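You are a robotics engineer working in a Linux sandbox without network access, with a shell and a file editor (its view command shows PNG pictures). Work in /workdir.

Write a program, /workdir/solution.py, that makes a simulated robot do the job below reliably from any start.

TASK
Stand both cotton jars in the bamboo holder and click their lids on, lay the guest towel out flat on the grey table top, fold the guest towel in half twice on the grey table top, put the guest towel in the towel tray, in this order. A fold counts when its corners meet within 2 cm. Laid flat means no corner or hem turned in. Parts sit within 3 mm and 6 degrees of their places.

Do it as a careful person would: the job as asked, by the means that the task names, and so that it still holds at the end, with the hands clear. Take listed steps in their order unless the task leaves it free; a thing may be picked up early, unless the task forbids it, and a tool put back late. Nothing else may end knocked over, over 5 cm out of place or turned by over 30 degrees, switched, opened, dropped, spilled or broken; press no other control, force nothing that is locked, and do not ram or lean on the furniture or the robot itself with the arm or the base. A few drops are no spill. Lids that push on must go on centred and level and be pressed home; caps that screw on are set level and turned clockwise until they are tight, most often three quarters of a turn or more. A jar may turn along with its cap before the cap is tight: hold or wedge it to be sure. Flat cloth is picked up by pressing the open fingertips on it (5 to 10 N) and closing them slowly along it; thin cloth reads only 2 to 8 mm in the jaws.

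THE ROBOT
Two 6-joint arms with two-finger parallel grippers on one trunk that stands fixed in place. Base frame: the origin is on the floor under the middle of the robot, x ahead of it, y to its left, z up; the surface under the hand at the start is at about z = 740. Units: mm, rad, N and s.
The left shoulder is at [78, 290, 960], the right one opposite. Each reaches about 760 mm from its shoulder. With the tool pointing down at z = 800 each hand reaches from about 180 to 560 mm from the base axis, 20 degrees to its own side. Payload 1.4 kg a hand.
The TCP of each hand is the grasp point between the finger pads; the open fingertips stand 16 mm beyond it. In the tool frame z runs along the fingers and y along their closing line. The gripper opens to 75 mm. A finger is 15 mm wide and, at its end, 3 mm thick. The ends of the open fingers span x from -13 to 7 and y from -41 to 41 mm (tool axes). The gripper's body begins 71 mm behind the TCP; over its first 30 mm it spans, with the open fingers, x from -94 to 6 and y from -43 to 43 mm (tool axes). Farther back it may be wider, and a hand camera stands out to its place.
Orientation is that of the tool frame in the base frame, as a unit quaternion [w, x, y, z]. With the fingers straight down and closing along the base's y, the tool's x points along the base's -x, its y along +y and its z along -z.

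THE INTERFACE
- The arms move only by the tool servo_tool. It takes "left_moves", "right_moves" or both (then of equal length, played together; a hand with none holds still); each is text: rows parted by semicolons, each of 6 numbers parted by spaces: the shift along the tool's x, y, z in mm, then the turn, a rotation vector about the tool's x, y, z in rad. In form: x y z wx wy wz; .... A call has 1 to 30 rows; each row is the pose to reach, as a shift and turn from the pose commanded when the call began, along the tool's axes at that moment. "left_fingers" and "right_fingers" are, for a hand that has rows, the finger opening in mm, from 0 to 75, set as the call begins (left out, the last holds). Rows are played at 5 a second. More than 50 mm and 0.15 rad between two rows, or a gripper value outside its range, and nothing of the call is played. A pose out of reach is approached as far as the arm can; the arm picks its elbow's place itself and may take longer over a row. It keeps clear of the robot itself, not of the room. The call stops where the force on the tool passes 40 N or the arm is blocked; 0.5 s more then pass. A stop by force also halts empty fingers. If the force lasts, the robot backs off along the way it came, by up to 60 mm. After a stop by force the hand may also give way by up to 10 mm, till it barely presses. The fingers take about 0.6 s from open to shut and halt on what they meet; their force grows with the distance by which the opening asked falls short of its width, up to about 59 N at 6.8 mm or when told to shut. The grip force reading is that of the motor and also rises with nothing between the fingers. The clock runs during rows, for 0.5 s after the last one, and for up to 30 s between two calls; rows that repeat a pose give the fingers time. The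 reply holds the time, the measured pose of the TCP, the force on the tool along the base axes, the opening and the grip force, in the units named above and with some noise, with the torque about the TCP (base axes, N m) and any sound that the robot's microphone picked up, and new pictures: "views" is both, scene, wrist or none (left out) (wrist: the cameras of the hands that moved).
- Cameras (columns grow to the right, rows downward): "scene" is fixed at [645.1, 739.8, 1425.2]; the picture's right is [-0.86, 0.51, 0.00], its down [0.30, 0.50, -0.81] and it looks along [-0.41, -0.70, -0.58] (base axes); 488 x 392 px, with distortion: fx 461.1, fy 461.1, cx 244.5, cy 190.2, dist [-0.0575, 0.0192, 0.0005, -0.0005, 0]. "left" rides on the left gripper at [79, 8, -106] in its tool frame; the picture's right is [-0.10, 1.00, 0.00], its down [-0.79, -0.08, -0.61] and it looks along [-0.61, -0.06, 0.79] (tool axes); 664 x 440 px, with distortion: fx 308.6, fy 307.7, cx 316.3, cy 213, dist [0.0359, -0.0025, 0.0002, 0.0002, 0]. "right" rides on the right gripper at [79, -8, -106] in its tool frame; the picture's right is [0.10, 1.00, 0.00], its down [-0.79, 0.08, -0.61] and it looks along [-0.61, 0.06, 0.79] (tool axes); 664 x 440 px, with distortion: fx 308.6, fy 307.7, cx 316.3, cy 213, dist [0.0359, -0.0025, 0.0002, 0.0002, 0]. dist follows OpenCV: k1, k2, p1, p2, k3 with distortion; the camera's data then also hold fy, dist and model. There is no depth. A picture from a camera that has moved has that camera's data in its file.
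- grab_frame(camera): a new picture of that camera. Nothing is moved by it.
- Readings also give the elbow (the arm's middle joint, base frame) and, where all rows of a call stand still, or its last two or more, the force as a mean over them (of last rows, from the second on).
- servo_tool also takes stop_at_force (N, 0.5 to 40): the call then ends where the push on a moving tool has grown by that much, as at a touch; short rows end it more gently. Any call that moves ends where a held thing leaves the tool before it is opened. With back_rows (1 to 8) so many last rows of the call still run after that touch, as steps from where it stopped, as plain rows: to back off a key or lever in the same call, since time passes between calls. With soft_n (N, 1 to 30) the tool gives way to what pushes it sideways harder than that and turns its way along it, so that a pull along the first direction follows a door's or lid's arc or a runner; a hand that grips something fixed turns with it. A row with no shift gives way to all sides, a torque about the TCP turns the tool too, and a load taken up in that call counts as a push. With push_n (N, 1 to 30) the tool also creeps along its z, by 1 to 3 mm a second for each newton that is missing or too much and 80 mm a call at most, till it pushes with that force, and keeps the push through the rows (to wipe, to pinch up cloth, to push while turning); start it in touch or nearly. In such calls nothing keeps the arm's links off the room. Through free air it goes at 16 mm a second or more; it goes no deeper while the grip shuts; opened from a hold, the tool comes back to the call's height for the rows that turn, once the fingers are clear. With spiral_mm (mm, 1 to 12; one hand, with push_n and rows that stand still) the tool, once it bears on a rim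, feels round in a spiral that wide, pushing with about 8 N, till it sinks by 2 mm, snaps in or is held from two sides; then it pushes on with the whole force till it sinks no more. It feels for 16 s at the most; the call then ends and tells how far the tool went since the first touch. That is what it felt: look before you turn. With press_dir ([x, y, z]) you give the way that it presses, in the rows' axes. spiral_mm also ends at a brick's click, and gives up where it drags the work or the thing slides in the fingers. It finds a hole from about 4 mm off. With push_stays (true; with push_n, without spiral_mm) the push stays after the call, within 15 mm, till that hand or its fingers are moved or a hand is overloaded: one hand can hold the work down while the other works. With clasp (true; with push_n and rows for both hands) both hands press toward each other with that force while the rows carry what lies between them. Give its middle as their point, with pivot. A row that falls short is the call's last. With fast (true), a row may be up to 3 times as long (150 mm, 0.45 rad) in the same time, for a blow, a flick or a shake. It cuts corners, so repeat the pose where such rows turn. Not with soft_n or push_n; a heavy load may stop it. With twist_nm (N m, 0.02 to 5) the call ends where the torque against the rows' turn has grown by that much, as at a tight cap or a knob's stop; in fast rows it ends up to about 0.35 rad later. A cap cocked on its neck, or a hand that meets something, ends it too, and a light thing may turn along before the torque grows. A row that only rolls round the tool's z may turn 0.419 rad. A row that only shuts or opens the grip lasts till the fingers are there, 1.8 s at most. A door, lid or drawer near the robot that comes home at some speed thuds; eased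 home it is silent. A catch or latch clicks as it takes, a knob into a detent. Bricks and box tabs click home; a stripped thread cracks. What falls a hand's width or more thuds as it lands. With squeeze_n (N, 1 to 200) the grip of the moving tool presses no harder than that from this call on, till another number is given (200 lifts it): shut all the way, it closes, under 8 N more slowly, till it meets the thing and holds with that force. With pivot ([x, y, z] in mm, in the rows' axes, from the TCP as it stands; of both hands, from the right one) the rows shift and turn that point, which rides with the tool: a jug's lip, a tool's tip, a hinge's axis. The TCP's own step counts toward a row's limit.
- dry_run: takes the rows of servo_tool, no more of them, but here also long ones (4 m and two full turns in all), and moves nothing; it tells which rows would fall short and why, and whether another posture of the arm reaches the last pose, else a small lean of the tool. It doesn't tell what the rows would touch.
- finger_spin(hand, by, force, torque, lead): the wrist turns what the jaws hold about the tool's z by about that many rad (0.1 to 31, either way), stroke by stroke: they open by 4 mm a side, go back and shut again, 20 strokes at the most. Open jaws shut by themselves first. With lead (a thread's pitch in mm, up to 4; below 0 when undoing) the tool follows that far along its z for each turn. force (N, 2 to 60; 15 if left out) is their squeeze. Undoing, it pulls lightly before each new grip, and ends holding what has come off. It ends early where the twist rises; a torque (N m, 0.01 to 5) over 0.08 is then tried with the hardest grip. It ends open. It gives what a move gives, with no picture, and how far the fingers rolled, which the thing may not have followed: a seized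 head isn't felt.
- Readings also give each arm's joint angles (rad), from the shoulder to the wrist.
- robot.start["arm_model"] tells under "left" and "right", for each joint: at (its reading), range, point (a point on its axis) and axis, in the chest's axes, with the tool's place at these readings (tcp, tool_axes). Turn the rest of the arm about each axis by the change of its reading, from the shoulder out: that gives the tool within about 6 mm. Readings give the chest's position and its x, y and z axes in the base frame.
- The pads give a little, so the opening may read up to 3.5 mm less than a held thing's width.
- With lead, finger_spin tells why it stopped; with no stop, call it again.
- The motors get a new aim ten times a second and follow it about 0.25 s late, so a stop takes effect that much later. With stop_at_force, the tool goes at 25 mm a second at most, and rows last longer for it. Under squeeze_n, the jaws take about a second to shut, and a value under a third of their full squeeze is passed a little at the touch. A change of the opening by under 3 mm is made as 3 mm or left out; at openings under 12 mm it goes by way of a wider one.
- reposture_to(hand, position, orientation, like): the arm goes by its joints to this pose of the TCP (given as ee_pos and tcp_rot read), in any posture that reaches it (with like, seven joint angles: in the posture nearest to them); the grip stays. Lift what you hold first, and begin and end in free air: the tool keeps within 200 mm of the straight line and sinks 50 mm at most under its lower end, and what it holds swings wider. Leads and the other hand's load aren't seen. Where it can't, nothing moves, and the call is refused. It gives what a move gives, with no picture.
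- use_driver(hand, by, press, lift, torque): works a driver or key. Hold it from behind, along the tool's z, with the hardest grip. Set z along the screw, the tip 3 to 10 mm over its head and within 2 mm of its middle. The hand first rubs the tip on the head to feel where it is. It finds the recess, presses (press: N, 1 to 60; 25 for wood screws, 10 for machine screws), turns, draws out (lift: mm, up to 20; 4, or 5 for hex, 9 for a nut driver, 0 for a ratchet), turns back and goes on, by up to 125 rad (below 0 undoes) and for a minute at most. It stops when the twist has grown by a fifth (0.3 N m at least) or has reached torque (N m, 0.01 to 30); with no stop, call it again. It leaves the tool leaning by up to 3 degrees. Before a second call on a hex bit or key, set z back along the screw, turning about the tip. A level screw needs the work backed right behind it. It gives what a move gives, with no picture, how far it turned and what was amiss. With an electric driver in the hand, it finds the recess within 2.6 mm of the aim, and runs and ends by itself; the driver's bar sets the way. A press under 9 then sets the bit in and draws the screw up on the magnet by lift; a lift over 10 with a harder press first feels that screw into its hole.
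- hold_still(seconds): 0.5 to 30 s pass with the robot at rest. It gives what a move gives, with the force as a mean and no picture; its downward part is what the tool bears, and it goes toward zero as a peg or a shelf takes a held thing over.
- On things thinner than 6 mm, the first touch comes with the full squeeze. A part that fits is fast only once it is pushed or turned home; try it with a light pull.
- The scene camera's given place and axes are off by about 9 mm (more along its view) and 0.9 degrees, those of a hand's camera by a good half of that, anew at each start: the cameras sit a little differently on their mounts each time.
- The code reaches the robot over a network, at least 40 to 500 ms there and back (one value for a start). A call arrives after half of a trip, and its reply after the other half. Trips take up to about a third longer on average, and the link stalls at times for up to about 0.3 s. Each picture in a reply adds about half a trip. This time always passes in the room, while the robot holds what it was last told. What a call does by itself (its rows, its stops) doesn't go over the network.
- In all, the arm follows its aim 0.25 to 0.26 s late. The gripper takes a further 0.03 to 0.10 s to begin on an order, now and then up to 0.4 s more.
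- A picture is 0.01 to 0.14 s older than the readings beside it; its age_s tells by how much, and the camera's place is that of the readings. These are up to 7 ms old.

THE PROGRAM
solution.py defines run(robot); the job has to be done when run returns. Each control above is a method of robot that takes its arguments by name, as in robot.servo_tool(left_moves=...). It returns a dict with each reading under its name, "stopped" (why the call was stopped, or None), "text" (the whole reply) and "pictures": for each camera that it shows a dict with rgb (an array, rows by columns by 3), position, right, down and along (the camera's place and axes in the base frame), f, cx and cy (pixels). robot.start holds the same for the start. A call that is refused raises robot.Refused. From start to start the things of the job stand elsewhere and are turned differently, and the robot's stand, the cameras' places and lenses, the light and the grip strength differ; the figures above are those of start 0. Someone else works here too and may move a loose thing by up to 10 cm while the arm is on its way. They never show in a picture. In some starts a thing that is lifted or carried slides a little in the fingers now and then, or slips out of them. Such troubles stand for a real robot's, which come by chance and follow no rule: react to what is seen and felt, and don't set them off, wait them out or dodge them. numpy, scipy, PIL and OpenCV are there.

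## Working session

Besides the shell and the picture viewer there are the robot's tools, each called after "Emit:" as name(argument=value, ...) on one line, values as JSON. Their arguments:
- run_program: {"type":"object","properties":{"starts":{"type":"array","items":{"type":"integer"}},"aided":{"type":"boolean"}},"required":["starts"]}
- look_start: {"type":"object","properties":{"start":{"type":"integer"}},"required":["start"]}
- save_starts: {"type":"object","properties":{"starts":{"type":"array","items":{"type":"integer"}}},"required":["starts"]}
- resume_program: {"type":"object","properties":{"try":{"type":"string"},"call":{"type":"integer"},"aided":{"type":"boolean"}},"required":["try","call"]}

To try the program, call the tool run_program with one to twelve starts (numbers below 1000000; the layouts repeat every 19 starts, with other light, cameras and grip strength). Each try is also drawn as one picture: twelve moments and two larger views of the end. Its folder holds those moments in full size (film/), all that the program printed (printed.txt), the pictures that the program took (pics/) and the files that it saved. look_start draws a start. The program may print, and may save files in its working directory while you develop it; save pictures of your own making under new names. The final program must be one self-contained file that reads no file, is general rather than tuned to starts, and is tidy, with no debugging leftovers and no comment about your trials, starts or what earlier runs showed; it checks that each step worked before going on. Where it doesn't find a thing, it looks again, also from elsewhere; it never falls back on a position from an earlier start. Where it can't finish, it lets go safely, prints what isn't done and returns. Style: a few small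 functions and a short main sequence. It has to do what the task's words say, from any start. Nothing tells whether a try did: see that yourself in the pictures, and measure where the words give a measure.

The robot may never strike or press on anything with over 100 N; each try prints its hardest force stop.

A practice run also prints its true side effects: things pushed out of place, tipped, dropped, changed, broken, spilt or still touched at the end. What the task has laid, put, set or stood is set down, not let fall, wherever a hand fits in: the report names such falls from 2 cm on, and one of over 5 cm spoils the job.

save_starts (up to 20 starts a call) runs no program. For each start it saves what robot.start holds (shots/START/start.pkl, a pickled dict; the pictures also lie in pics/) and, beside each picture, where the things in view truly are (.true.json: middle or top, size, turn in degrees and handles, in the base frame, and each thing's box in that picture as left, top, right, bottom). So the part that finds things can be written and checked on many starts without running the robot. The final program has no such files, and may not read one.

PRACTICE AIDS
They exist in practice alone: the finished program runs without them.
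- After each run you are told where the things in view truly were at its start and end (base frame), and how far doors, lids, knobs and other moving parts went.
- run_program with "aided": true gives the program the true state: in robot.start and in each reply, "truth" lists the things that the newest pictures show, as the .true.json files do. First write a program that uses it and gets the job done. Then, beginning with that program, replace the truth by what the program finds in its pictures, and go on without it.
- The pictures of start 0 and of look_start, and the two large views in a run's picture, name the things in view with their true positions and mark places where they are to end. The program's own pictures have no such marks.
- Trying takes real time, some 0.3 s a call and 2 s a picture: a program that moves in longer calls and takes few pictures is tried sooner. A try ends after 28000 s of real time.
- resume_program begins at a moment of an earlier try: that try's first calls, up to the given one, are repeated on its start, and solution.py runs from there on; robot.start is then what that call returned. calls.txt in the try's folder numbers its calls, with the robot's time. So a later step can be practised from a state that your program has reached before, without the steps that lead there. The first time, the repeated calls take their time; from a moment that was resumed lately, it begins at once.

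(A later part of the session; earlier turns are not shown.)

```bash
cd /workdir; cat src/p5*.py
```

```text
# ---------------------------------------------------------------- jars and lids

SQUEEZE = 40
EASY_REACH = 655
LONG_SLIDE = 12
TILTS = np.radians([0, 10, -10, 20, -20, 30, -30, 38, -40, 45, 50, 55, 60])
# For picking up and for letting go: the jaws' opening; and the width that they then hold.
Jaws = namedtuple("Jaws", "taking leaving width")
JAWS = {"lid": Jaws(46, 34, 16), "green jar": Jaws(75, 66, 49), "white jar": Jaws(75, 66, 49)}
Plan = namedtuple("Plan", "cost thing arm tilt take_yaw put_yaw", defaults=[None] * 5)
IN_HAND = np.array([2.0, 2.0, 3.0, 0.015, 0.015, 0.3])


class Lost(Failed):
    """A thing is not where it was thought to be; the arguments are the thing and other places to try."""


def hand_on(kind, place, yaw, tilt):
    """The tool's pose when it holds a jar by its wall, or a lid by its knob, that stands at a place."""
    rotation = aimed(yaw, tilt)
    if kind == "lid":
        height, pad = LID_TOP + 1.5 + 7 * np.cos(tilt) + 6 * abs(np.sin(tilt)), [0, 0, 9]
    else:
        height, pad = 40 + 8 * abs(np.sin(tilt)), [-3, 0, 3]
    return frame(place + UP * height - rotation @ pad, rotation)


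def backed(pose, distance):
    return pose @ frame([0, 0, -distance])


def best_yaw(scene, arm, thing, place, tilt, opening):
    """The cost and heading of the best way to hold a thing at a place with some tilt."""
    best = (np.inf, 0.0)
    touching = [t for t in scene.things if t is thing or t.kind == "towel" or length(t.place[:2] - place[:2]) < 10]
    free = copy.copy(arm)
    free.held = None
    for swerve in sorted(np.radians(np.arange(-90, 91, 15)), key=abs):
        yaw = arm.bearing(place) + swerve
        pose = hand_on(thing.kind, place, yaw, tilt)
        slack = min(arm.slack(p) for p in (pose, backed(pose, 85), shifted(pose, 40 * UP)))
        barred = any(length(twist_of(inverse(pose) @ other) * np.repeat([1, 100], 3)) < 30 for other in scene.barred)
        if slack < 0.03 or abs(swerve) > best[0] or barred:
            continue
        room = min(scene.room(free, backed(pose, back), opening, touching) for back in (0, 45, 95))
        if room > 3:
            best = min(best, (abs(swerve) + 0.15 * max(0, 14 - room) + 6 * max(0, 0.25 - slack), yaw))
    return best


def plan_carry(scene, thing, source, target):
    """The easiest way to carry a thing from one place to another in one grip; endless cost if none."""
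    jaws, best = JAWS[thing.kind], Plan(np.inf)
    for arm, tilt in itertools.product(scene.rig.arms, TILTS):
        lean = 2 * abs(tilt) + 10 * max(0, tilt - 0.8) * (thing.kind == "lid")
        if lean < best.cost and max(arm.distance(source), arm.distance(target)) < 740:
            put_cost, put_yaw = best_yaw(scene, arm, thing, target, tilt, jaws.leaving)
            if put_cost < best.cost:
                take_cost, take_yaw = best_yaw(scene, arm, thing, source, tilt, jaws.taking)
                best = min(best, Plan(lean + take_cost + put_cost, thing, arm, tilt, take_yaw, put_yaw), key=by_first)
    return best


def free_places(scene, near, count):
    """Places on the table, within easy reach and with room round them, the nearest first."""
    places = [at_height(p, TABLE) for p in Grid(near, 420, 60).places.reshape(-1, 2)]
    places = [p for p in places if 260 < min(arm.distance(p) for arm in scene.rig.arms) < 560
              and scene.inside_table(p) > 60 and min(scene.gap(p[None]), p[0] - 190) > 65]
    return sorted(places, key=lambda p: length(p[:2] - near[:2]))[:count]


def plan_relay(scene, thing, target):
    """A free place from which a thing is easily brought to its target: the cost in all, and the plan to get there."""
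    best = (np.inf, None, None)
    for place in free_places(scene, (thing.place + target) / 2, 20):
        onward = plan_carry(scene, thing, place, target).cost
        if onward < best[0]:
            plan = plan_carry(scene, thing, thing.place, place)
            best = min(best, (onward + plan.cost, place, plan), key=by_first)
    return best


def holding(arm):
    return -5 < arm.opening - JAWS[arm.held.kind].width < 3


def take(scene, plan):
    """Close in on a thing, looking at it twice on the way, and grip it."""
    rig, arm, thing, jaws = scene.rig, plan.arm, plan.thing, JAWS[plan.thing.kind]
    scene.park(rig.other(arm))

    def grip(back):
        return backed(hand_on(thing.kind, thing.place, plan.take_yaw, plan.tilt), back)

    view = scene.look({arm: grip(95)}, fingers=75)[0]
    off = scene.refind(view, thing)
    DBG("take", thing.kind, off, thing.place)
    if off is None or off > 15:
        raise Lost(thing)
    rig.move({arm: [grip(50)]}, step=20, fingers=max(60, jaws.taking))
    off = scene.refind(rig.views(arm)[0], thing)
    DBG("take", thing.kind, off, thing.place)
    if off is not None and off <= 10:
        rig.move({arm: [grip(back) for back in (30, 20, 12, 8, 4, 2, 0)]}, 10, fingers=jaws.taking)
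    if length(arm.place - grip(0)[:3, 3]) > 8:
        scene.barred += [grip(0)] * rig.stopped
        rig.move({arm: [backed(arm.pose, 45)]})
        raise Lost(thing)
    DBG("at grip", twist_of(inverse(grip(0)) @ arm.pose)[:3])
    arm.held = Thing(thing.kind, inverse(arm.pose) @ thing.pose)
    arm.held.pose[1, 3] = 0
    rig.stay([arm], 6, fingers=0, squeeze_n=SQUEEZE)
    scene.moved(thing, thing.pose)
    scene.things.remove(thing)


def let_go(scene, arm, thing, place):
    """Open the fingers and draw back; the thing is thought to stand at a place then."""
    scene.rig.stay([arm], 4, fingers=JAWS[thing.kind].leaving)
    arm.held, thing.pose = None, frame(place)
    scene.things.append(thing)
    scene.rig.move({arm: [backed(arm.pose, 45), shifted(backed(arm.pose, 80), 10 * UP)]}, 20)


def check_grip(scene, plan):
    """If the thing has left the fingers, it is somewhere on the way here."""
    if not holding(plan.arm):
        DBG("DROPPED", plan.arm.opening, NEWS())
        here, source = plan.arm.place, plan.thing.place
        let_go(scene, plan.arm, plan.thing, at_height(here, TABLE))
        raise Lost(plan.thing, source, (here + source) / 2)


def see_held(view):
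    """Measure how far the held thing has slid in the fingers; a jar's outline tells only of a long slide."""
    arm, held = view.arm, view.arm.held
    slides = [(0, 0, 0), (5, 0, 0), (10, 0, 0)]
    if held.kind != "lid":
        slides = itertools.product(range(0, 45, 7), (0, 10), (0, 0.2, -0.2))
    best = (0.4, held.pose)
    for down, aside, swing in slides:
        guess = nudge([aside, 0, 0, 0, swing, 0]) @ held.pose @ frame(-down * UP)
        found = fit(view, held.kind, arm.pose @ guess, 8, IN_HAND)
        if convincing(found, 0.25, 0):
            pose = arm.mount @ found.seen
            best = max(best, (found.matched + 0.1 * (length(pose[:3, 3] - held.place) < 10), pose), key=by_first)
    slid = length(best[1][:3, 3] - held.place)
    DBG("held", held.kind, (best[1] - held.pose)[:3, 3], 57 * twist_of(inverse(held.pose) @ best[1])[3:], "%.2f" % best[0])
    if held.kind == "lid" or slid > LONG_SLIDE:
        held.pose = best[1]
    return slid


def upright_at(arm, place, yaw):
    """The tool's pose that stands what it holds upright at a place."""
    tool = inverse(arm.held.pose)
    return frame(place, about_z(yaw - heading(tool[:, 1]) + np.pi / 2)) @ tool


def foot(arm):
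    return (arm.pose @ arm.held.pose)[:3, 3]


def hover(scene, plan, place):
    """Carry the held thing close to a place; give the view from there, less that thing, and how far it has slid."""
    arm = plan.arm
    goal = upright_at(arm, place, plan.put_yaw)
    poses = [shifted(backed(goal, back), up * UP) for back, up in ((65, 0), (50, 22), (30, 40), (0, 50))]
    check_grip(scene, plan)
    scene.park(scene.rig.other(arm))
    for _ in range(2):
        stopped = scene.go({arm: next((p for p in poses if scene.room(arm, p) > 10), poses[-1])}, rest=1)
        check_grip(scene, plan)
        if not stopped:
            break
    view = scene.rig.views(arm)[0]
    slid = see_held(view)
    return view.without([Thing(arm.held.kind, arm.pose @ arm.held.pose)]), slid


def lower(scene, plan, place, depth):
    """Lower the held thing into a hole of some depth, feeling round if it meets the rim; tell whether it is in."""
    rig, arm = scene.rig, plan.arm
    over = upright_at(arm, place + (depth + 7) * UP, plan.put_yaw)
    rig.move({arm: [raised(over, (arm.place[2] + over[2, 3]) / 2), over]}, step=5, stop_at_force=18)
    for force in (14, 22):
        check_grip(scene, plan)
        rig.move({arm: [upright_at(arm, place - (2 if depth else 12) * UP, plan.put_yaw)]}, step=3, stop_at_force=force)
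        DBG("down", rig.stopped, foot(arm) - place, arm.force)
        if foot(arm)[2] - place[2] < (4 if depth else 8):
            return True
        if see_held(rig.views(arm)[0]) > LONG_SLIDE:
            return False
        if depth:
            rig.stay([arm], 4, push_n=10, spiral_mm=5, press_dir=(-UP @ arm.pose[:3, :3]).round(4).tolist())
            DBG("spiral", foot(arm) - place, arm.force, NEWS())
    return foot(arm)[2] - place[2] < 4


def click(rig, arm):
    """Press the held lid down, harder the second time, till it is heard to snap home."""
    for force in (25, 32):
        if "snap" not in rig.heard:
            rig.press(arm, force)
            DBG("click", force, foot(arm), arm.force, NEWS())
    return "snap" in rig.heard


def pockets(scene):
    return carry(scene.one("holder").pose, [[x, 0, POCKET_FLOOR] for x in (-POCKET_SPACING, POCKET_SPACING)])


def reach_to(scene, place):
    return min(arm.distance(place) for arm in scene.rig.arms)


def seated(scene, kinds, index):
    return [thing for thing in scene.all(*kinds) if thing.seat == index]


def seat(scene, kind, index):
    """What a jar or lid is to stand on at one of the pockets, where exactly, and how deep it sinks in."""
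    if kind != "lid":
        return scene.one("holder"), pockets(scene)[index], HOLDER_TOP - POCKET_FLOOR
    jar = seated(scene, JARS, index)[0]
    return jar, jar.place + UP * (JAR_HEIGHT - LID_PLUG), LID_PLUG


def bring_home(scene, plan, index):
    """Bring the held thing into its seat, measuring that on the way; tell whether it got there."""
    rig, arm, thing, holder, searched = scene.rig, plan.arm, plan.thing, scene.one("holder"), False
    for _ in range(5):
        support, place, _ = seat(scene, thing.kind, index)
        cost, yaw = best_yaw(scene, arm, thing, place, plan.tilt, JAWS[thing.kind].leaving)
        if cost == np.inf:
            break
        plan, before = plan._replace(put_yaw=yaw), support.pose
        view, slid = hover(scene, plan, place)
        if slid > LONG_SLIDE:
            break
        off = scene.refind(view, support)
        DBG("support", support.kind, off, support.place)
        if not searched and (off is None or off > 10 and support is not holder):
            support.pose, searched = before, True
            scene.search(holder)
        elif off is None or off <= 10:
            rig.heard, searched = "", False
            done = lower(scene, plan, *seat(scene, thing.kind, index)[1:]) and (thing.kind != "lid" or click(rig, arm))
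            scene.moved(holder, holder.pose)
            if done:
                return True
            rig.move({arm: [shifted(arm.pose, 25 * UP)]}, step=10)
    return False


def put_aside(scene, plan, places):
    """Set the held thing down on the table, at the first of some places that the hand gets to."""
    for place in places:
        cost, yaw = best_yaw(scene, plan.arm, plan.thing, place, plan.tilt, JAWS[plan.thing.kind].leaving)
        if cost < np.inf:
            plan = plan._replace(put_yaw=yaw)
            hover(scene, plan, place)
            if not lower(scene, plan, place, 0):
                lower(scene, plan, place, 0)
            return let_go(scene, plan.arm, plan.thing, place)
    raise Failed("there is no place to put the %s down" % plan.thing.kind)


def draw_holder(scene, arm):
    """If a pocket is beyond easy reach, draw the holder nearer by the jar that a hand holds in it."""
    holder, far = scene.one("holder"), max(pockets(scene), key=lambda p: reach_to(scene, p))
    if reach_to(scene, far) <= EASY_REACH + 10:
        return
    outline = carry(holder.pose, np.vstack([ring(36, 0, x) for x in (-50, 0, 50)]))
    pulls = [at_height(-toward(one.bearing(far) + aside) * (one.distance(far) - EASY_REACH) / np.cos(aside), 0)
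             for one in scene.rig.arms for aside in (0, 0.35, -0.35, 0.7, -0.7)]
    pulls = [pull for pull in pulls if arm.slack(shifted(arm.pose, pull)) > 0] or [np.zeros(3)]
    others = scene.all("towel", "holder") + [jar for jar in scene.all(*JARS) if jar.seat is not None]
    pull = max(pulls, key=lambda pull: min(25, scene.gap(outline + pull, others)) - 0.1 * length(pull))
    DBG("pull", pull)
    scene.rig.move({arm: [shifted(arm.pose, pull + 2 * UP)]}, step=6)
    scene.moved(holder, shifted(holder.pose, pull))


def fill_pocket(scene, kinds, empty):
    """Carry the handiest loose jar or lid to an empty seat, or else to a place from which that is easier."""
    index = next((k for k in empty if reach_to(scene, pockets(scene)[k]) < EASY_REACH + 40), empty[-1])
    place = seat(scene, kinds[0], index)[1]
    loose = seated(scene, kinds, None)
    plan = min((plan_carry(scene, thing, thing.place, place) for thing in loose), key=by_first)
    if plan.cost > 3:
        cost, aside, relay = min((plan_relay(scene, thing, place) for thing in loose), key=by_first)
        if cost < plan.cost:
            DBG("RELAY", relay.thing.kind, relay.arm.name, np.degrees(relay[3:]), aside)
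            take(scene, relay)
            return put_aside(scene, relay, [aside] + free_places(scene, aside, 20))
    if plan.cost == np.inf:
        raise Failed("no hand can bring a %s to the holder" % loose[0].kind)
    DBG("PLAN", plan.thing.kind, plan.arm.name, np.degrees(plan[3:]), plan.cost)
    take(scene, plan)
    home = bring_home(scene, plan, index)
    if home and kinds == JARS:
        draw_holder(scene, plan.arm)
        if index != empty[0]:
            scene.rig.move({plan.arm: [shifted(plan.arm.pose, 30 * UP)]}, step=8)
            index = next((k for k in empty if bring_home(scene, plan, k)), None)
    if not home or index is None:
        return put_aside(scene, plan, free_places(scene, plan.thing.place, 40))
    let_go(scene, plan.arm, plan.thing, seat(scene, plan.thing.kind, index)[1])
    plan.thing.seat = index
    confirm(scene, plan.arm, plan.thing)


def confirm(scene, arm, thing):
    """See that a jar or lid sits in its seat; if not, it counts as loose again."""
    view, holder = scene.rig.views(arm)[0], scene.one("holder")
    DBG("holder", scene.refind(view, holder))
    for again in (False, True):
        if again:
            view = scene.search(holder)
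        pose = scene.measure(view, thing)
        DBG("confirm", pose is not None and pose[:3, 3] - thing.place)
        if pose is not None and length(pose[:3, 3] - thing.place) < 6:
            return
    thing.pose, thing.seat = frame(at_height(thing.place, TABLE)), None
    raise Lost(thing)


def fill_holder(scene, kinds):
    """Give each pocket its jar, or each jar its lid, the farther one first."""
    for _ in range(12):
        empty = [k for k in (0, 1) if not seated(scene, kinds, k)]
        if not empty:
            return
        try:
            fill_pocket(scene, kinds, sorted(empty, key=lambda k: -reach_to(scene, pockets(scene)[k])))
        except Lost as lost:
            DBG("lost")
            scene.search(lost.args[0], lost.args[1:])
    raise Failed("a %s would not go into its place" % kinds[0])
```

```bash
cd /workdir; cat src/p6*.py
```

```text
# ---------------------------------------------------------------- seeing the towel

LONG, SHORT = 412.0, 290.0
Corner = namedtuple("Corner", "flaw place inward")


def line_through(points):
    """The middle and direction of some points, and how far they stray from that line."""
    middle = points.mean(0)
    _, spread, axes = np.linalg.svd(points - middle, full_matrices=False)
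    return middle, axes[0] * np.sign(axes[0] @ (points[-1] - points[0])), spread[1] / np.sqrt(len(points))


def crossing(point, direction, other, other_direction):
    return point + direction * ((other - point) @ left_of(other_direction)) / (direction @ left_of(other_direction))


class Cloth:
    """The towel's outline, anticlockwise in steps of 2 mm, as some views show it at a height over the table."""

    def __init__(self, views, near, height=3):
        self.views, self.grid = views, Grid(near, 480, 2)
        votes = evidence(views, "teal", self.grid, TABLE + height)
        self.teal = cv2.morphologyEx((votes > 0).astype(np.uint8), cv2.MORPH_OPEN, np.ones((3, 3), np.uint8))
        rims = [rim[::-1, 0] * self.grid.cell + self.grid.places[0, 0]
                for rim in cv2.findContours(self.teal, cv2.RETR_EXTERNAL, cv2.CHAIN_APPROX_NONE)[0] if len(rim) > 40]
        if not rims:
            raise Failed("the towel is not to be seen")
        rim = max(rims, key=lambda rim: len(rim) - length(rim - near[:2]).min())
        rim = gaussian_filter1d(rim.astype(float), 1.2, axis=0, mode="wrap")
        run = np.r_[0, np.cumsum(length(np.roll(rim, -1, 0) - rim))]
        self.outline = np.stack([np.interp(np.arange(0, run[-1], 2), run[:-1], v, period=run[-1]) for v in rim.T], -1)
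        self.middle = self.outline.mean(0)
        self.share = cv2.contourArea(self.outline.astype(np.float32)) / (LONG * SHORT)
        self.hidden = self.grid.read(cv2.dilate((votes == 0).astype(np.float32), np.ones((9, 9))), self.outline) > 0

    @cached_property
    def corners(self):
        """The places where the outline turns between two straight legs, those most like a towel's corner first."""
        outline = self.outline
        before, after = (unit(sign * (np.roll(outline, -18 * sign, 0) - outline)) for sign in (-1, 1))
        bend = np.arctan2((left_of(before) * after).sum(1), (before * after).sum(1))
        corners = []
        for at in np.flatnonzero((bend == maximum_filter1d(bend, 25, mode="wrap")) & (bend > 0.7)):
            legs = [np.take(outline, at + steps, 0, mode="wrap") for steps in (np.arange(-30, -3), np.arange(4, 31))]
            (one, coming, stray), (other, going, stray_too) = (line_through(leg) for leg in legs)
            angle = np.arctan2(left_of(coming) @ going, coming @ going)
            if 0.6 < angle < 2.7 and not np.take(self.hidden, at + np.arange(-15, 16), mode="wrap").any():
                place = crossing(one, coming, other, going)
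                flaw = 3 * abs(angle - np.pi / 2) + stray + stray_too + 0.25 * length(outline - place).min()
                corners.append(Corner(flaw, place, unit(going - coming)))
        return sorted(corners, key=by_first)

    def corner_near(self, place, reach, flaw=np.inf):
        near = [corner for corner in self.corners if length(corner.place - place) < reach and corner.flaw < flaw]
        return min(near, key=lambda corner: length(corner.place - place), default=None)

    def box(self, away):
        """The corners of the tightest rectangle round the towel: far left, far right, near left, near right."""
        box = cv2.boxPoints(cv2.minAreaRect(self.outline.astype(np.float32))).astype(float)
        box = box[np.argsort(-box @ away)]
        return np.vstack([pair[np.argsort(-pair @ left_of(away))] for pair in (box[:2], box[2:])])

    @cached_property
    def creases(self):
        """How much darker each cell is than those round it, as along the edge of a layer that lies on another."""
        total, weight = 0.0, 1e-6
        for view in self.views:
            light, seen = view.from_above(view.layers["light"], self.grid, TABLE + 8)
            total, weight = total + (1 - light / (cv2.GaussianBlur(light, (0, 0), 3) + 0.01)) * seen**4, weight + seen**4
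        return total / weight

    def edge_shows(self, start, direction):
        """How plainly an edge, begun at a corner about along a direction, goes on over other cloth."""
        inner, best = cv2.erode(self.teal, np.ones((13, 13), np.uint8)), 0.0
        for angle in heading(direction) + np.linspace(-0.2, 0.2, 21):
            line = start + np.arange(40, 300, 2)[:, None] * toward(angle)
            line = line[self.grid.read(inner, line) > 0.5][:40]
            if len(line) > 20:
                best = max(best, np.median(self.grid.read(self.creases, line)))
        return best


def look_at(scene, places, distance):
    """Views of {arm: place}, at once where the arms leave each other room."""
    poses = {arm: scene.viewpoint(arm, at_height(place, TABLE), distance) for arm, place in places.items()}
    poses = {arm: pose for arm, pose in poses.items() if pose is not None}
    if len(poses) == 2 and apart(poses) > 15:
        return scene.look(poses, room=90, fingers=75)
    views = []
    for arm, pose in poses.items():
        other = scene.rig.other(arm)
        if not holds(other):
            scene.park(other)
        if apart({arm: pose, other: None}) > 0:
            views += scene.look({arm: pose}, room=90, fingers=75)
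    return views


def see_towel(scene, near, height=3):
    """Look at the towel with the free hands, from place to place, till all of its outline has been seen."""
    arms, tried = [arm for arm in scene.rig.arms if not holds(arm)], [near + 1000]
    aside = left_of(unit(near)) * 70 * (len(arms) - 1)
    views = look_at(scene, {arm: near + arm.side * aside for arm in arms}, 420)
    for _ in range(7):
        cloth = Cloth(views, near, height)
        hidden = cloth.outline[cloth.hidden]
        hidden = hidden[length(hidden[:, None] - tried).min(1, initial=99) > 70]
        if len(arms) == 1:
            hidden = hidden[length(hidden - scene.rig.other(arms[0]).place[:2]) > 230]
        if not len(hidden):
            break
        tried.append(hidden[(length(hidden[:, None] - hidden) < 120).sum(1).argmax()])
        place = tried[-1] + 20 * unit(tried[-1] - cloth.middle)
        views += look_at(scene, {min(arms, key=lambda arm: arm.distance(place)): place}, 400)
    SHOW(views, cloth)
    return cloth


# ---------------------------------------------------------------- gripping and carrying cloth

CLOTH_TILTS = np.radians([0, 6, 12, -8, 18, -16, 24, -24, 30, 36, 42, 47, 54, 60, 67, 75, 82, 90])
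PINCH_INSET, PINCH_OPENING, LAYER = 45.0, 60, 2.7
# To take so many layers by their edge: how far in the inner finger stands, the opening, the roll toward the edge.
BITES = {1: (21, 39, 0.08), 2: (31, 47, 0.28), 4: (42, 66, 0.25)}
# A grip on an edge has that edge's place and the way into the cloth, and the way and distance to the nearer corner.
Grip = namedtuple("Grip", "cost pose opening sweep edge height inward aside", defaults=[None] * 7)
NO_GRIP = Grip(np.inf)


def fingertips(pose):
    return carry(pose, [-4.6 * np.tanh(10 * pose[2, 0]), 0, 16])


def tips_at(place, rotation):
    return frame(place - fingertips(frame(rotation=rotation)), rotation)


def yaw_of(pose):
    return heading(-left_of(pose[:2, 1]))


def holds(arm):
    return 1.2 < arm.opening < 25


def apart(poses):
    """How much room there is to spare between the two arms at {arm: pose, or None as it stands}."""
    one, other = (arm.body(pose) for arm, pose in poses.items())
    return length(one[:, None] - other).min() - 105


def possible(scene, arm, pose, opening=10):
    """Whether a pose is in reach and has room; the fingertips may be on the table or in the tray."""
    tray = scene.one("tray")
    within = outside("tray", carry(inverse(tray.pose), fingertips(pose))) < -8 - opening / 2
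    return arm.slack(pose) > 0.06 and scene.room(arm, shifted(pose, 12 * UP), opening, [tray] * int(within)) > 9


def carrying(scene, arm, place, yaw=None):
    """The most upright pose with the shut fingertips at a place."""
    bearing = arm.bearing(place)
    leans = sorted(itertools.product(CLOTH_TILTS, (0, 0.6, -0.6, 1.2, -1.2)), key=lambda lean: abs(lean[0]) + abs(lean[1]) / 4)
    spin = 0 if yaw is None else yaw - bearing
    poses = (tips_at(place, aimed(bearing + swerve, tilt, spin - swerve)) for tilt, swerve in leans)
    return next((pose for pose in poses if possible(scene, arm, pose)), None)


def plan_pinch(scene, arm, place):
    """The easiest way to pinch up the top layer at a place."""
    best = NO_GRIP
    for swerve in sorted(np.radians(np.arange(-75, 76, 15)), key=abs):
        if abs(swerve) >= best.cost:
            break
        poses = (tips_at(at_height(place, TABLE + 1), aimed(arm.bearing(place) + swerve, tilt)) for tilt in CLOTH_TILTS)
        pose = next((pose for pose in poses if possible(scene, arm, pose, PINCH_OPENING)), None)
        if pose is not None:
            cost = abs(swerve) + 2 * np.arccos(-pose[2, 2]) ** 2
            best = min(best, Grip(cost, pose, PINCH_OPENING, np.zeros(3)), key=by_first)
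    return best


def plan_bite(scene, arm, corner, aside, inward, layers):
    """The ways to take cloth by its edge, beside a corner, most upright first: one finger pins it, the other sweeps it up."""
    (bite, opening, roll), edge = BITES[layers], corner + aside
    middle = at_height(edge + inward * (bite - 1.5 - opening / 2 * np.cos(roll)), TABLE - 1.5)
    middle[2] += max(LAYER * layers - np.sin(roll) * opening / 2, np.sin(roll) * opening / 2)
    sweep = at_height(inward * (opening - 8), -np.sin(roll) * (opening - 20)) / 2
    sides = sorted((left_of(inward), -left_of(inward)), key=lambda side: -side @ toward(arm.bearing(edge)))
    for tilt, side in itertools.product(CLOTH_TILTS[:12], sides):
        level = aimed(heading(side), tilt)
        pose = tips_at(middle, turn(at_height(-roll * left_of(inward), 0)) @ level)
        if possible(scene, arm, pose, opening):
            yield Grip(abs(tilt), pose, opening, sweep, edge, 3 * layers, inward, aside), level


def aim_again(view, grip):
    """A grip on an edge, moved to where a close view shows that edge and its corner."""
    cloth, inset = Cloth([view], grip.edge, grip.height), length(grip.aside)
    axes = np.array([unit(grip.aside), grip.inward])
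    rim = (cloth.outline[~cloth.hidden] - grip.edge) @ axes.T
    near = rim[length(rim + [inset, 0]) < 50]
    side = 0.0
    if len(near) > 20:
        side = near[near[:, 1] < near[near.sum(1).argmin(), 1] + 15, 0].min() + inset
    edge = rim[(abs(rim[:, 0] - side) < 7) & (abs(rim[:, 1]) < 45), 1]
    shift = [side, np.median(edge) if len(edge) else 0] @ axes
    DBG("aim", view.arm.name, np.array([side, np.median(edge) if len(edge) else np.nan]), "corner", grip.edge + shift - grip.aside)
    return grip._replace(pose=shifted(grip.pose, at_height(shift, 0)), edge=grip.edge + shift)


def grasp(scene, grips, force=9):
    """Press the open fingertips down at {arm: grip}, shut them and lift a little; tell whether all hold cloth."""
    rig, first, overs = scene.rig, next(iter(grips.values())), {}
    for arm, grip in grips.items():
        poses = [raised(backed(grip.pose, back), grip.pose[2, 3] + 90) for back in (90, 45, 0)]
        overs[arm] = next((pose for pose in poses if possible(scene, arm, pose, grip.opening)), poses[-1])
    scene.go(overs, room=80, fingers=first.opening)
    if first.edge is not None:
        grips = {view.arm: aim_again(view, grips[view.arm]) for view in rig.views(*grips)}
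    rig.move({arm: [shifted(grip.pose, z * UP) for z in (12, 5, 0)] for arm, grip in grips.items()}, step=22)
    rests = {arm: arm.reading for arm in grips}

    def pressing(shares, sweeps):
        return {arm: [inverse(arm.order) @ arm.pressing(shifted(rests[arm], grip.sweep * sweep), force * share)
                      for share, sweep in zip(shares, sweeps)] for arm, grip in grips.items()}

    rig.send(pressing((0.5, 1), (0, 0)))
    DBG("pressed", *["%s fz %.1f" % (fingertips(a.pose) - fingertips(g.pose), a.force[2]) for a, g in grips.items()], TRUE())
    rig.send(pressing([1] * 6, (0.5, 0.75, 1, 1, 1, 1)), fingers=0, squeeze_n=40)
    rig.move({arm: [shifted(grip.pose, grip.sweep + 25 * UP)] for arm, grip in grips.items()}, step=12)
    DBG("lifted", *["%s tilt %.0f op %.1f" % (a.name, np.degrees(np.arccos(-g.pose[2, 2])), a.opening) for a, g in grips.items()], TRUE(*grips))
    return all(holds(arm) for arm in grips)


def bring(scene, ways, yaws=None, step=30, **options):
    """Move the fingertips, with what they hold, in straight lines through {arm: [place, ...]}."""
    ways, poses = {arm: np.vstack([fingertips(arm.aim), way]) for arm, way in ways.items()}, {}
    pieces = int(max(length(np.diff(way, axis=0)).max() for way in ways.values()) / 110) + 1
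    for arm, way in ways.items():
        poses[arm] = [arm.aim]
        for place in np.linspace(way[:-1], way[1:], pieces + 1)[1:].swapaxes(0, 1).reshape(-1, 3):
            pose = carrying(scene, arm, place, yaws and yaws[arm])
            poses[arm].append(poses[arm][-1] if pose is None else pose)
            if pose is None: DBG("no pose", arm.name, place)
    if scene.rig.move({arm: way[1:] for arm, way in poses.items()}, step, **options):
        DBG("STOPPED", NEWS())
        scene.go({arm: way[-1] for arm, way in poses.items()}, step=step)


def release(scene, *arms, opening=30):
    scene.rig.stay(arms, 3, fingers=opening)
    scene.rig.move({arm: [shifted(arm.pose, 30 * UP), shifted(arm.pose, 75 * UP)] for arm in arms}, step=15)
    DBG("released", TRUE())


# ---------------------------------------------------------------- laying the towel out

Station = namedtuple("Station", "middle away")
GRIP_INSET = 13.0
# The hands' way when they lay the hanging towel down: how far from the station's middle, and how high.
LAY = np.array([(-215, 312), (-185, 278), (-70, 226), (20, 156), (90, 60), (124, 10)])


def station_points(station, across, deep):
    """A place by its distances to the left of the station's middle and away from the robot."""
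    return station.middle + np.multiply.outer(across, left_of(station.away)) + np.multiply.outer(deep, station.away)


def laying_way(station, arm, span):
    return np.c_[station_points(station, arm.side * span / 2, LAY[:, 0]), TABLE + LAY[:, 1]]


def plan_hem(scene, ends, goals, away):
    """Grips for both hands near the ends of a hem, and their yaws to bring it to {arm: places}, facing a way."""
    along, grips, yaws = unit(ends[1] - ends[0]), {}, {}
    for arm, end in zip(scene.rig.arms, ends):
        for grip, level in itertools.islice(plan_bite(scene, arm, end, arm.side * GRIP_INSET * along, left_of(along), 1), 4):
            grips[arm], yaws[arm] = grip, yaw_of(level) + heading(away) - heading(left_of(along))
            if all(carrying(scene, arm, place, yaws[arm]) is not None for place in goals[arm]):
< truncated lines 283-317 >
...nch(scene, arm, place) for arm, place in choice.items()}
        poses = {arm: grips[arm].pose if arm in grips else None for arm in scene.rig.arms}
        if max(grip.cost for grip in grips.values()) < np.inf:
            scene.park(*[arm for arm in poses if arm not in grips and not holds(arm)])
            if apart(poses) < 0:
                continue
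            for force in (9, 15):
                if grasp(scene, grips, force):
                    return True
                grips = {arm: grip for arm, grip in grips.items() if not holds(arm)}
            return False
    return False


def spot_on(corner):
    return corner.place + PINCH_INSET * corner.inward


def trail(scene, station, arm):
    """Lift the towel by what one hand holds, and draw it out across the station."""
    end = station_points(station, arm.side * (LONG / 2 + 10), -40)
    starts = [station_points(station, -arm.side * across, -40) for across in range(280, -200, -20)]
    start = next(place for place in starts if scene.gap(at_height(place, TABLE)[None]) > 80
                 and carrying(scene, arm, at_height(place, TABLE + 490)) is not None)
    bring(scene, {arm: [at_height((arm.place[:2] + start) / 2, TABLE + 300), at_height(start, TABLE + 490)]}, rest=2)
    bring(scene, {arm: [at_height(end, TABLE + max(40, 490 - length(start - end)))]})
    DBG("trailed", arm.opening, TRUE(arm))


def span_of(arms):
    return length(fingertips(arms[0].pose) - fingertips(arms[1].pose))


def spread(scene, station):
    """Lift the towel by both hands, stretch it between them and lay it down; tell where they let go."""
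    arms = scene.rig.arms
    span = max(span_of(arms) - 20, 220)
    bring(scene, {arm: laying_way(station, arm, span)[:1] for arm in arms})
    while span < 490 and span - span_of(arms) < 20 and all(holds(arm) for arm in arms):
        span += 35
        bring(scene, {arm: laying_way(station, arm, span)[:1] for arm in arms}, step=12)
    span = span_of(arms)
    DBG("taut", span, [a.opening for a in arms], TRUE(*arms))
    bring(scene, {arm: laying_way(station, arm, span) for arm in arms})
    held = np.array([fingertips(arm.pose)[:2] for arm in arms])
    release(scene, *arms, opening=50)
    return held


def spread_from_heap(scene, station, cloth, first):
    """Hang the towel by one corner, take what then trails last, which is a corner too, and spread it by both."""
    def promise(corner):
        return corner.flaw if corner.flaw < 2.5 and not first else 15 - length(corner.place - cloth.middle) / 30

    spots = [spot_on(corner) for corner in sorted(cloth.corners, key=promise)] + [cloth.middle]
    if not pinch_first(scene, [{arm: place} for place in spots
                               for arm in sorted(scene.rig.arms, key=lambda arm: arm.distance(place))]):
        return None
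    one, two = sorted(scene.rig.arms, key=holds, reverse=True)
    trail(scene, station, one)
    if not holds(one):
        return None
    cloth = see_towel(scene, station_points(station, two.side * 110, -40))
    corners = sorted(cloth.corners, key=lambda corner: corner.flaw - length(corner.place - one.place[:2]) / 12)
    return spread(scene, station) if pinch_first(scene, [{two: spot_on(corner)} for corner in corners]) else None


def spread_from_peak(scene, station, cloth, held):
    """The towel lies doubled along its diagonal: spread it by the upper free corner and that one's far neighbour."""
    choices = []
    for peak in cloth.corners:
        other = held[length(held - peak.place).argmax()]
        if peak.flaw < 5 and off_segment(peak.place, *held) > 110:
            leg = max((about_z(angle)[:2, :2] @ peak.inward for angle in (-np.pi / 4, np.pi / 4)),
                      key=lambda leg: leg @ (other - peak.place))
            corner = cloth.corner_near(other, 75)
            places = sorted([spot_on(peak), other if corner is None else spot_on(corner)],
                            key=lambda place: -place @ left_of(station.away))
            DBG("peak", peak.place, peak.flaw, "shows %.3f" % cloth.edge_shows(peak.place, leg))
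            choices.append((peak.flaw - 200 * cloth.edge_shows(peak.place, leg), dict(zip(scene.rig.arms, places))))
    return spread(scene, station) if pinch_first(scene, [choice for _, choice in sorted(choices, key=by_first)]) else None


def near_hem(cloth, station):
    """The ends of the towel's near side, if that is long and straight and the towel lies mostly open behind it."""
    box = cloth.box(station.away)
    along = unit(box[3] - box[2])
    course = unit(np.roll(cloth.outline, -3, 0) - np.roll(cloth.outline, 3, 0))
    side = cloth.outline[(course @ along > 0.85) & ((cloth.outline - box[2]) @ left_of(along) < 45)]
    if cloth.share < 0.55 or len(side) < 140:
        return None
    ends = side[[(side @ along).argmin(), (side @ along).argmax()]]
    corners = [cloth.corner_near(end, 15, 4) for end in ends]
    return np.array([end if corner is None else corner.place for end, corner in zip(ends, corners)])


def spread_from_hem(scene, station, ends):
    """Take the near hem by its ends, let the towel hang out and lay it down again; tell whether that was done."""
    span = length(ends[1] - ends[0]) - 2 * GRIP_INSET
    ways = {arm: laying_way(station, arm, span) for arm in scene.rig.arms}
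    plan = plan_hem(scene, ends, {arm: way[[0, -1]] for arm, way in ways.items()}, station.away)
    if plan is None:
        along = unit(ends[1] - ends[0])
        places = [end + 32 * (arm.side * along + left_of(along)) for arm, end in zip(scene.rig.arms, ends)]
        return pinch_first(scene, [dict(zip(scene.rig.arms, places))]) and spread(scene, station)
    if grasp(scene, plan[0]):
        bring(scene, {arm: way[:1] for arm, way in ways.items()}, plan[1], rest=2)
        DBG("hanging", TRUE(*ways))
        bring(scene, ways, plan[1])
        release(scene, *ways)


def flat_corners(cloth, station):
    """The towel's four corners, if it lies flat with its long sides across."""
    corners = [cloth.corner_near(place, 30, 4) for place in cloth.box(station.away)]
    if any(corner is None for corner in corners):
        return None
    places = np.array([corner.place for corner in corners])
    sides = length(places[[0, 2, 0, 1]] - places[[1, 3, 2, 3]])
    DBG("sides", sides, "share %.2f" % cloth.share, places.round().tolist())
    return places if cloth.share > 0.94 and abs(sides - [LONG, LONG, SHORT, SHORT]).max() < 14 else None


def hands_off(scene):
    """Set down whatever cloth the hands still hold, and take them off it."""
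    arms = [arm for arm in scene.rig.arms if holds(arm)]
    if arms:
        bring(scene, {arm: [at_height(fingertips(arm.pose), TABLE + 30)] for arm in arms})
    arms = [arm for arm in scene.rig.arms if arm.opening < 25]
    if arms:
        release(scene, *arms, opening=50)


def lay_flat(scene, station, near):
    """Spread the towel till it lies flat where it can be folded, and tell its corners."""
    held, hem_tries = None, 0
    for count in range(ROUNDS):
        cloth = see_towel(scene, near)
        corners, ends = flat_corners(cloth, station), near_hem(cloth, station)
        DBG("ROUND", count, "share %.2f" % cloth.share, "hem", ends is not None and ends.round().tolist())
        if corners is not None and plan_first_fold(scene, corners):
            return corners
        if ends is not None and hem_tries < 4:
            spread_from_hem(scene, station, ends)
            held, hem_tries = None, hem_tries + 1
        elif held is not None and length(held[0] - held[1]) > 365:
            spread_from_peak(scene, station, cloth, held)
            held = None
        else:
            held, hem_tries = spread_from_heap(scene, station, cloth, count == 0), 0
        hands_off(scene)
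        near = station.middle
    raise Failed("the towel would not lie flat")


# ---------------------------------------------------------------- folding the towel and putting it away

ROUNDS = 9
# The hands' way down from the top of a fold: the share of the way, and of the height.
DESCENT = np.array([(0.4, 0.85), (0.75, 0.5), (0.95, 0.16), (1, 0)])


def descent(top, goal, height):
    """Places on an arch from where the fingertips are to a goal at some height over the table."""
    low = TABLE + height
    return np.c_[top[:2] + DESCENT[:, :1] * (goal - top[:2]), low + DESCENT[:, 1] * (top[2] - low)]


def corner_again(view, place, height):
    """Where a corner is now, as one view shows it near where it should be; None if it isn't there."""
    corner = Cloth([view], place, height).corner_near(place, 60, 6)
    DBG("again", view.arm.name, place, corner and (corner.place - place, round(corner.flaw, 1)))
    return corner and corner.place


def plan_first_fold(scene, corners):
    along = unit(corners[3] - corners[2])
    goals = {arm: [at_height(end + arm.side * GRIP_INSET * along + deep * left_of(along), TABLE + height)
                   for deep, height in ((0, 165), (185, 14))] for arm, end in zip(scene.rig.arms, corners[2:])}
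    plan = plan_hem(scene, corners[2:], goals, left_of(along))
    return plan and (*plan, {arm: places[0] for arm, places in goals.items()})


def fold_once(scene, corners):
    """Lift the near hem, which draws the far one nearer, and lay it on that; tell whether both hands got there."""
    arms = scene.rig.arms
    grips, yaws, tops = plan_first_fold(scene, corners)
    if not grasp(scene, grips):
        return False
    bring(scene, {arm: [top] for arm, top in tops.items()}, yaws, step=18)
    far = corners[:2] + 0.35 * (corners[2:] - corners[:2])
    for stage in FIRST_FOLD:
        DBG("stage", TRUE(*arms))
        far = [corner_again(view, place, 3) for view, place in zip(scene.rig.views(*arms), far)]
        if any(place is None for place in far):
            return False
        along = unit(far[1] - far[0])
        bring(scene, {arm: [at_height(end + (arm.side * GRIP_INSET - SHIFT) * along - (short + in_jaws(arm)) * left_of(along), TABLE + height)
                            for short, height in stage] for arm, end in zip(arms, far)}, yaws, step=15)
    DBG("over", TRUE(*arms))
    brought = all(holds(arm) for arm in arms)
    release(scene, *arms)
    return brought


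def in_jaws(arm):
    """How much of a hem lies beyond the fingertips; it is more when they hold it doubled."""
    return 8 if arm.opening < 3 else 28


FIRST_FOLD = [[(115, 140), (60, 95), (32, 60)], [(10, 30), (0, 14)]]
SHIFT = 0
Fold = namedtuple("Fold", "cost arm grip level top goal reach")


def plan_second_fold(scene, strip):
    """The easiest way to lay one end of a strip, given by its corners with the hems' first, on the other."""
    plans = []
    for start, goal in (strip[:2], strip[1::-1]):
        along = unit(goal - start)
        inward = left_of(along) * np.sign(left_of(along) @ (strip[2] - strip[0]))
        lift = plan_put_away(scene, goal, 60 * inward, -along)
        top, reach = at_height(0.7 * goal + 0.3 * start + 50 * inward, TABLE + 110), 50 * inward - 24 * along
        for arm in scene.rig.arms if lift else ():
            for grip, level in plan_bite(scene, arm, start, 50 * inward, along, 2):
                if all(possible(scene, arm, tips_at(place, level)) for place in (top, at_height(goal + reach, TABLE + 26))):
                    plans.append(Fold(grip.cost + lift.cost, arm, grip, level, top, goal, reach))
                    break
    return min(plans, key=by_first, default=None)


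def fold_again(scene, station, cloth):
    """Lay one end of the folded towel on the other; tell which way it went, or None if it didn't get there."""
    strip = cloth.box(station.away)
    DBG("strip", strip.round().tolist(), "share %.2f" % cloth.share)
    plan = plan_second_fold(scene, strip)
    if plan is None:
        return None
    rig, arm = scene.rig, plan.arm
    scene.park(rig.other(arm))
    if not grasp(scene, {arm: plan.grip}):
        return None
    start = fingertips(arm.aim)
    way = [at_height(start + share * (plan.top - start), TABLE + z) for share, z in ((0.3, 85), (0.65, 120), (1, 110))]
    rig.move({arm: [tips_at(place, plan.level) for place in way]}, step=18)
    DBG("top", TRUE(arm))
    goal = corner_again(rig.views(arm)[0], plan.goal, 6)
    goal = plan.goal if goal is None else goal
    rig.move({arm: [tips_at(place, plan.level) for place in descent(plan.top, goal + plan.reach, 26)]}, step=15)
    DBG("over", arm.opening, TRUE(arm))
    brought = holds(arm)
    release(scene, arm, opening=34)
    return unit(plan.top - start)[:2] if brought else None


# The hand's way when it lifts the folded towel by its spine: how far toward the open end, and how high.
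LIFT = np.array([(0, 0, 1), (8, 35, 1), (45, 100, 1), (110, 175, 0), (160, 225, 0), (165, 270, 0)])
Lift = namedtuple("Lift", "cost arm grip up down")


def lifting_way(scene, arm, pose, inward):
    """The poses by which a hand lifts the folded towel from a pose, or None if some are out of reach."""
    places = fingertips(pose) + np.c_[LIFT[:, :1] * inward, LIFT[:, 1]]
    way = [tips_at(place, pose[:3, :3]) if low else carrying(scene, arm, place, yaw_of(pose))
           for place, low in zip(places, LIFT[:, 2])]
    return way if all(one is not None and possible(scene, arm, one) for one in way) else None


def plan_put_away(scene, corner, aside, inward):
    """The easiest way to take the folded towel by its spine, and to lay it in the tray just as it was lifted."""
    tray = scene.one("tray")
    arm = min(scene.rig.arms, key=lambda arm: arm.distance(tray.place))
    lie = tray.pose[:2, 1] * np.sign(tray.pose[:2, 1] @ toward(arm.bearing(tray.place)))
    for grip, _ in plan_bite(scene, arm, corner, aside, inward, 4):
        held = shifted(grip.pose, grip.sweep + 6 * UP)
        for lie in (lie, -lie):
            change = frame(tray.place + 6 * UP, about_z(heading(lie) - heading(inward))) @ frame(-at_height(corner + 75 * unit(aside) + 108 * inward, TABLE))
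            down = lifting_way(scene, arm, change @ held, lie)
            up = down and lifting_way(scene, arm, held, inward)
            if up:
                return Lift(grip.cost, arm, grip, up[1:], down[::-1])
    return None


def put_away(scene, cloth, inward):
    """Carry the folded towel into the tray; tell whether it got there."""
    box = cloth.box(inward)
    DBG("packet", box.round().tolist(), "share %.2f" % cloth.share)
    plan = plan_put_away(scene, box[2:].mean(0), unit(box[0] - box[2]))
    if plan is None:
        return False
    rig, arm = scene.rig, plan.arm
    scene.park(rig.other(arm))
    if not grasp(scene, {arm: plan.grip}, 12):
        return False
    rig.move({arm: plan.up}, step=20)
    DBG("hanging", arm.opening, TRUE(arm))
    rig.move({arm: arm.swing(plan.up[-1], plan.down[0])}, step=22, rest=4)
    rig.move({arm: plan.down}, step=15)
    DBG("down", arm.opening, TRUE(arm))
    brought = holds(arm)
    release(scene, arm, opening=45)
    return brought
```

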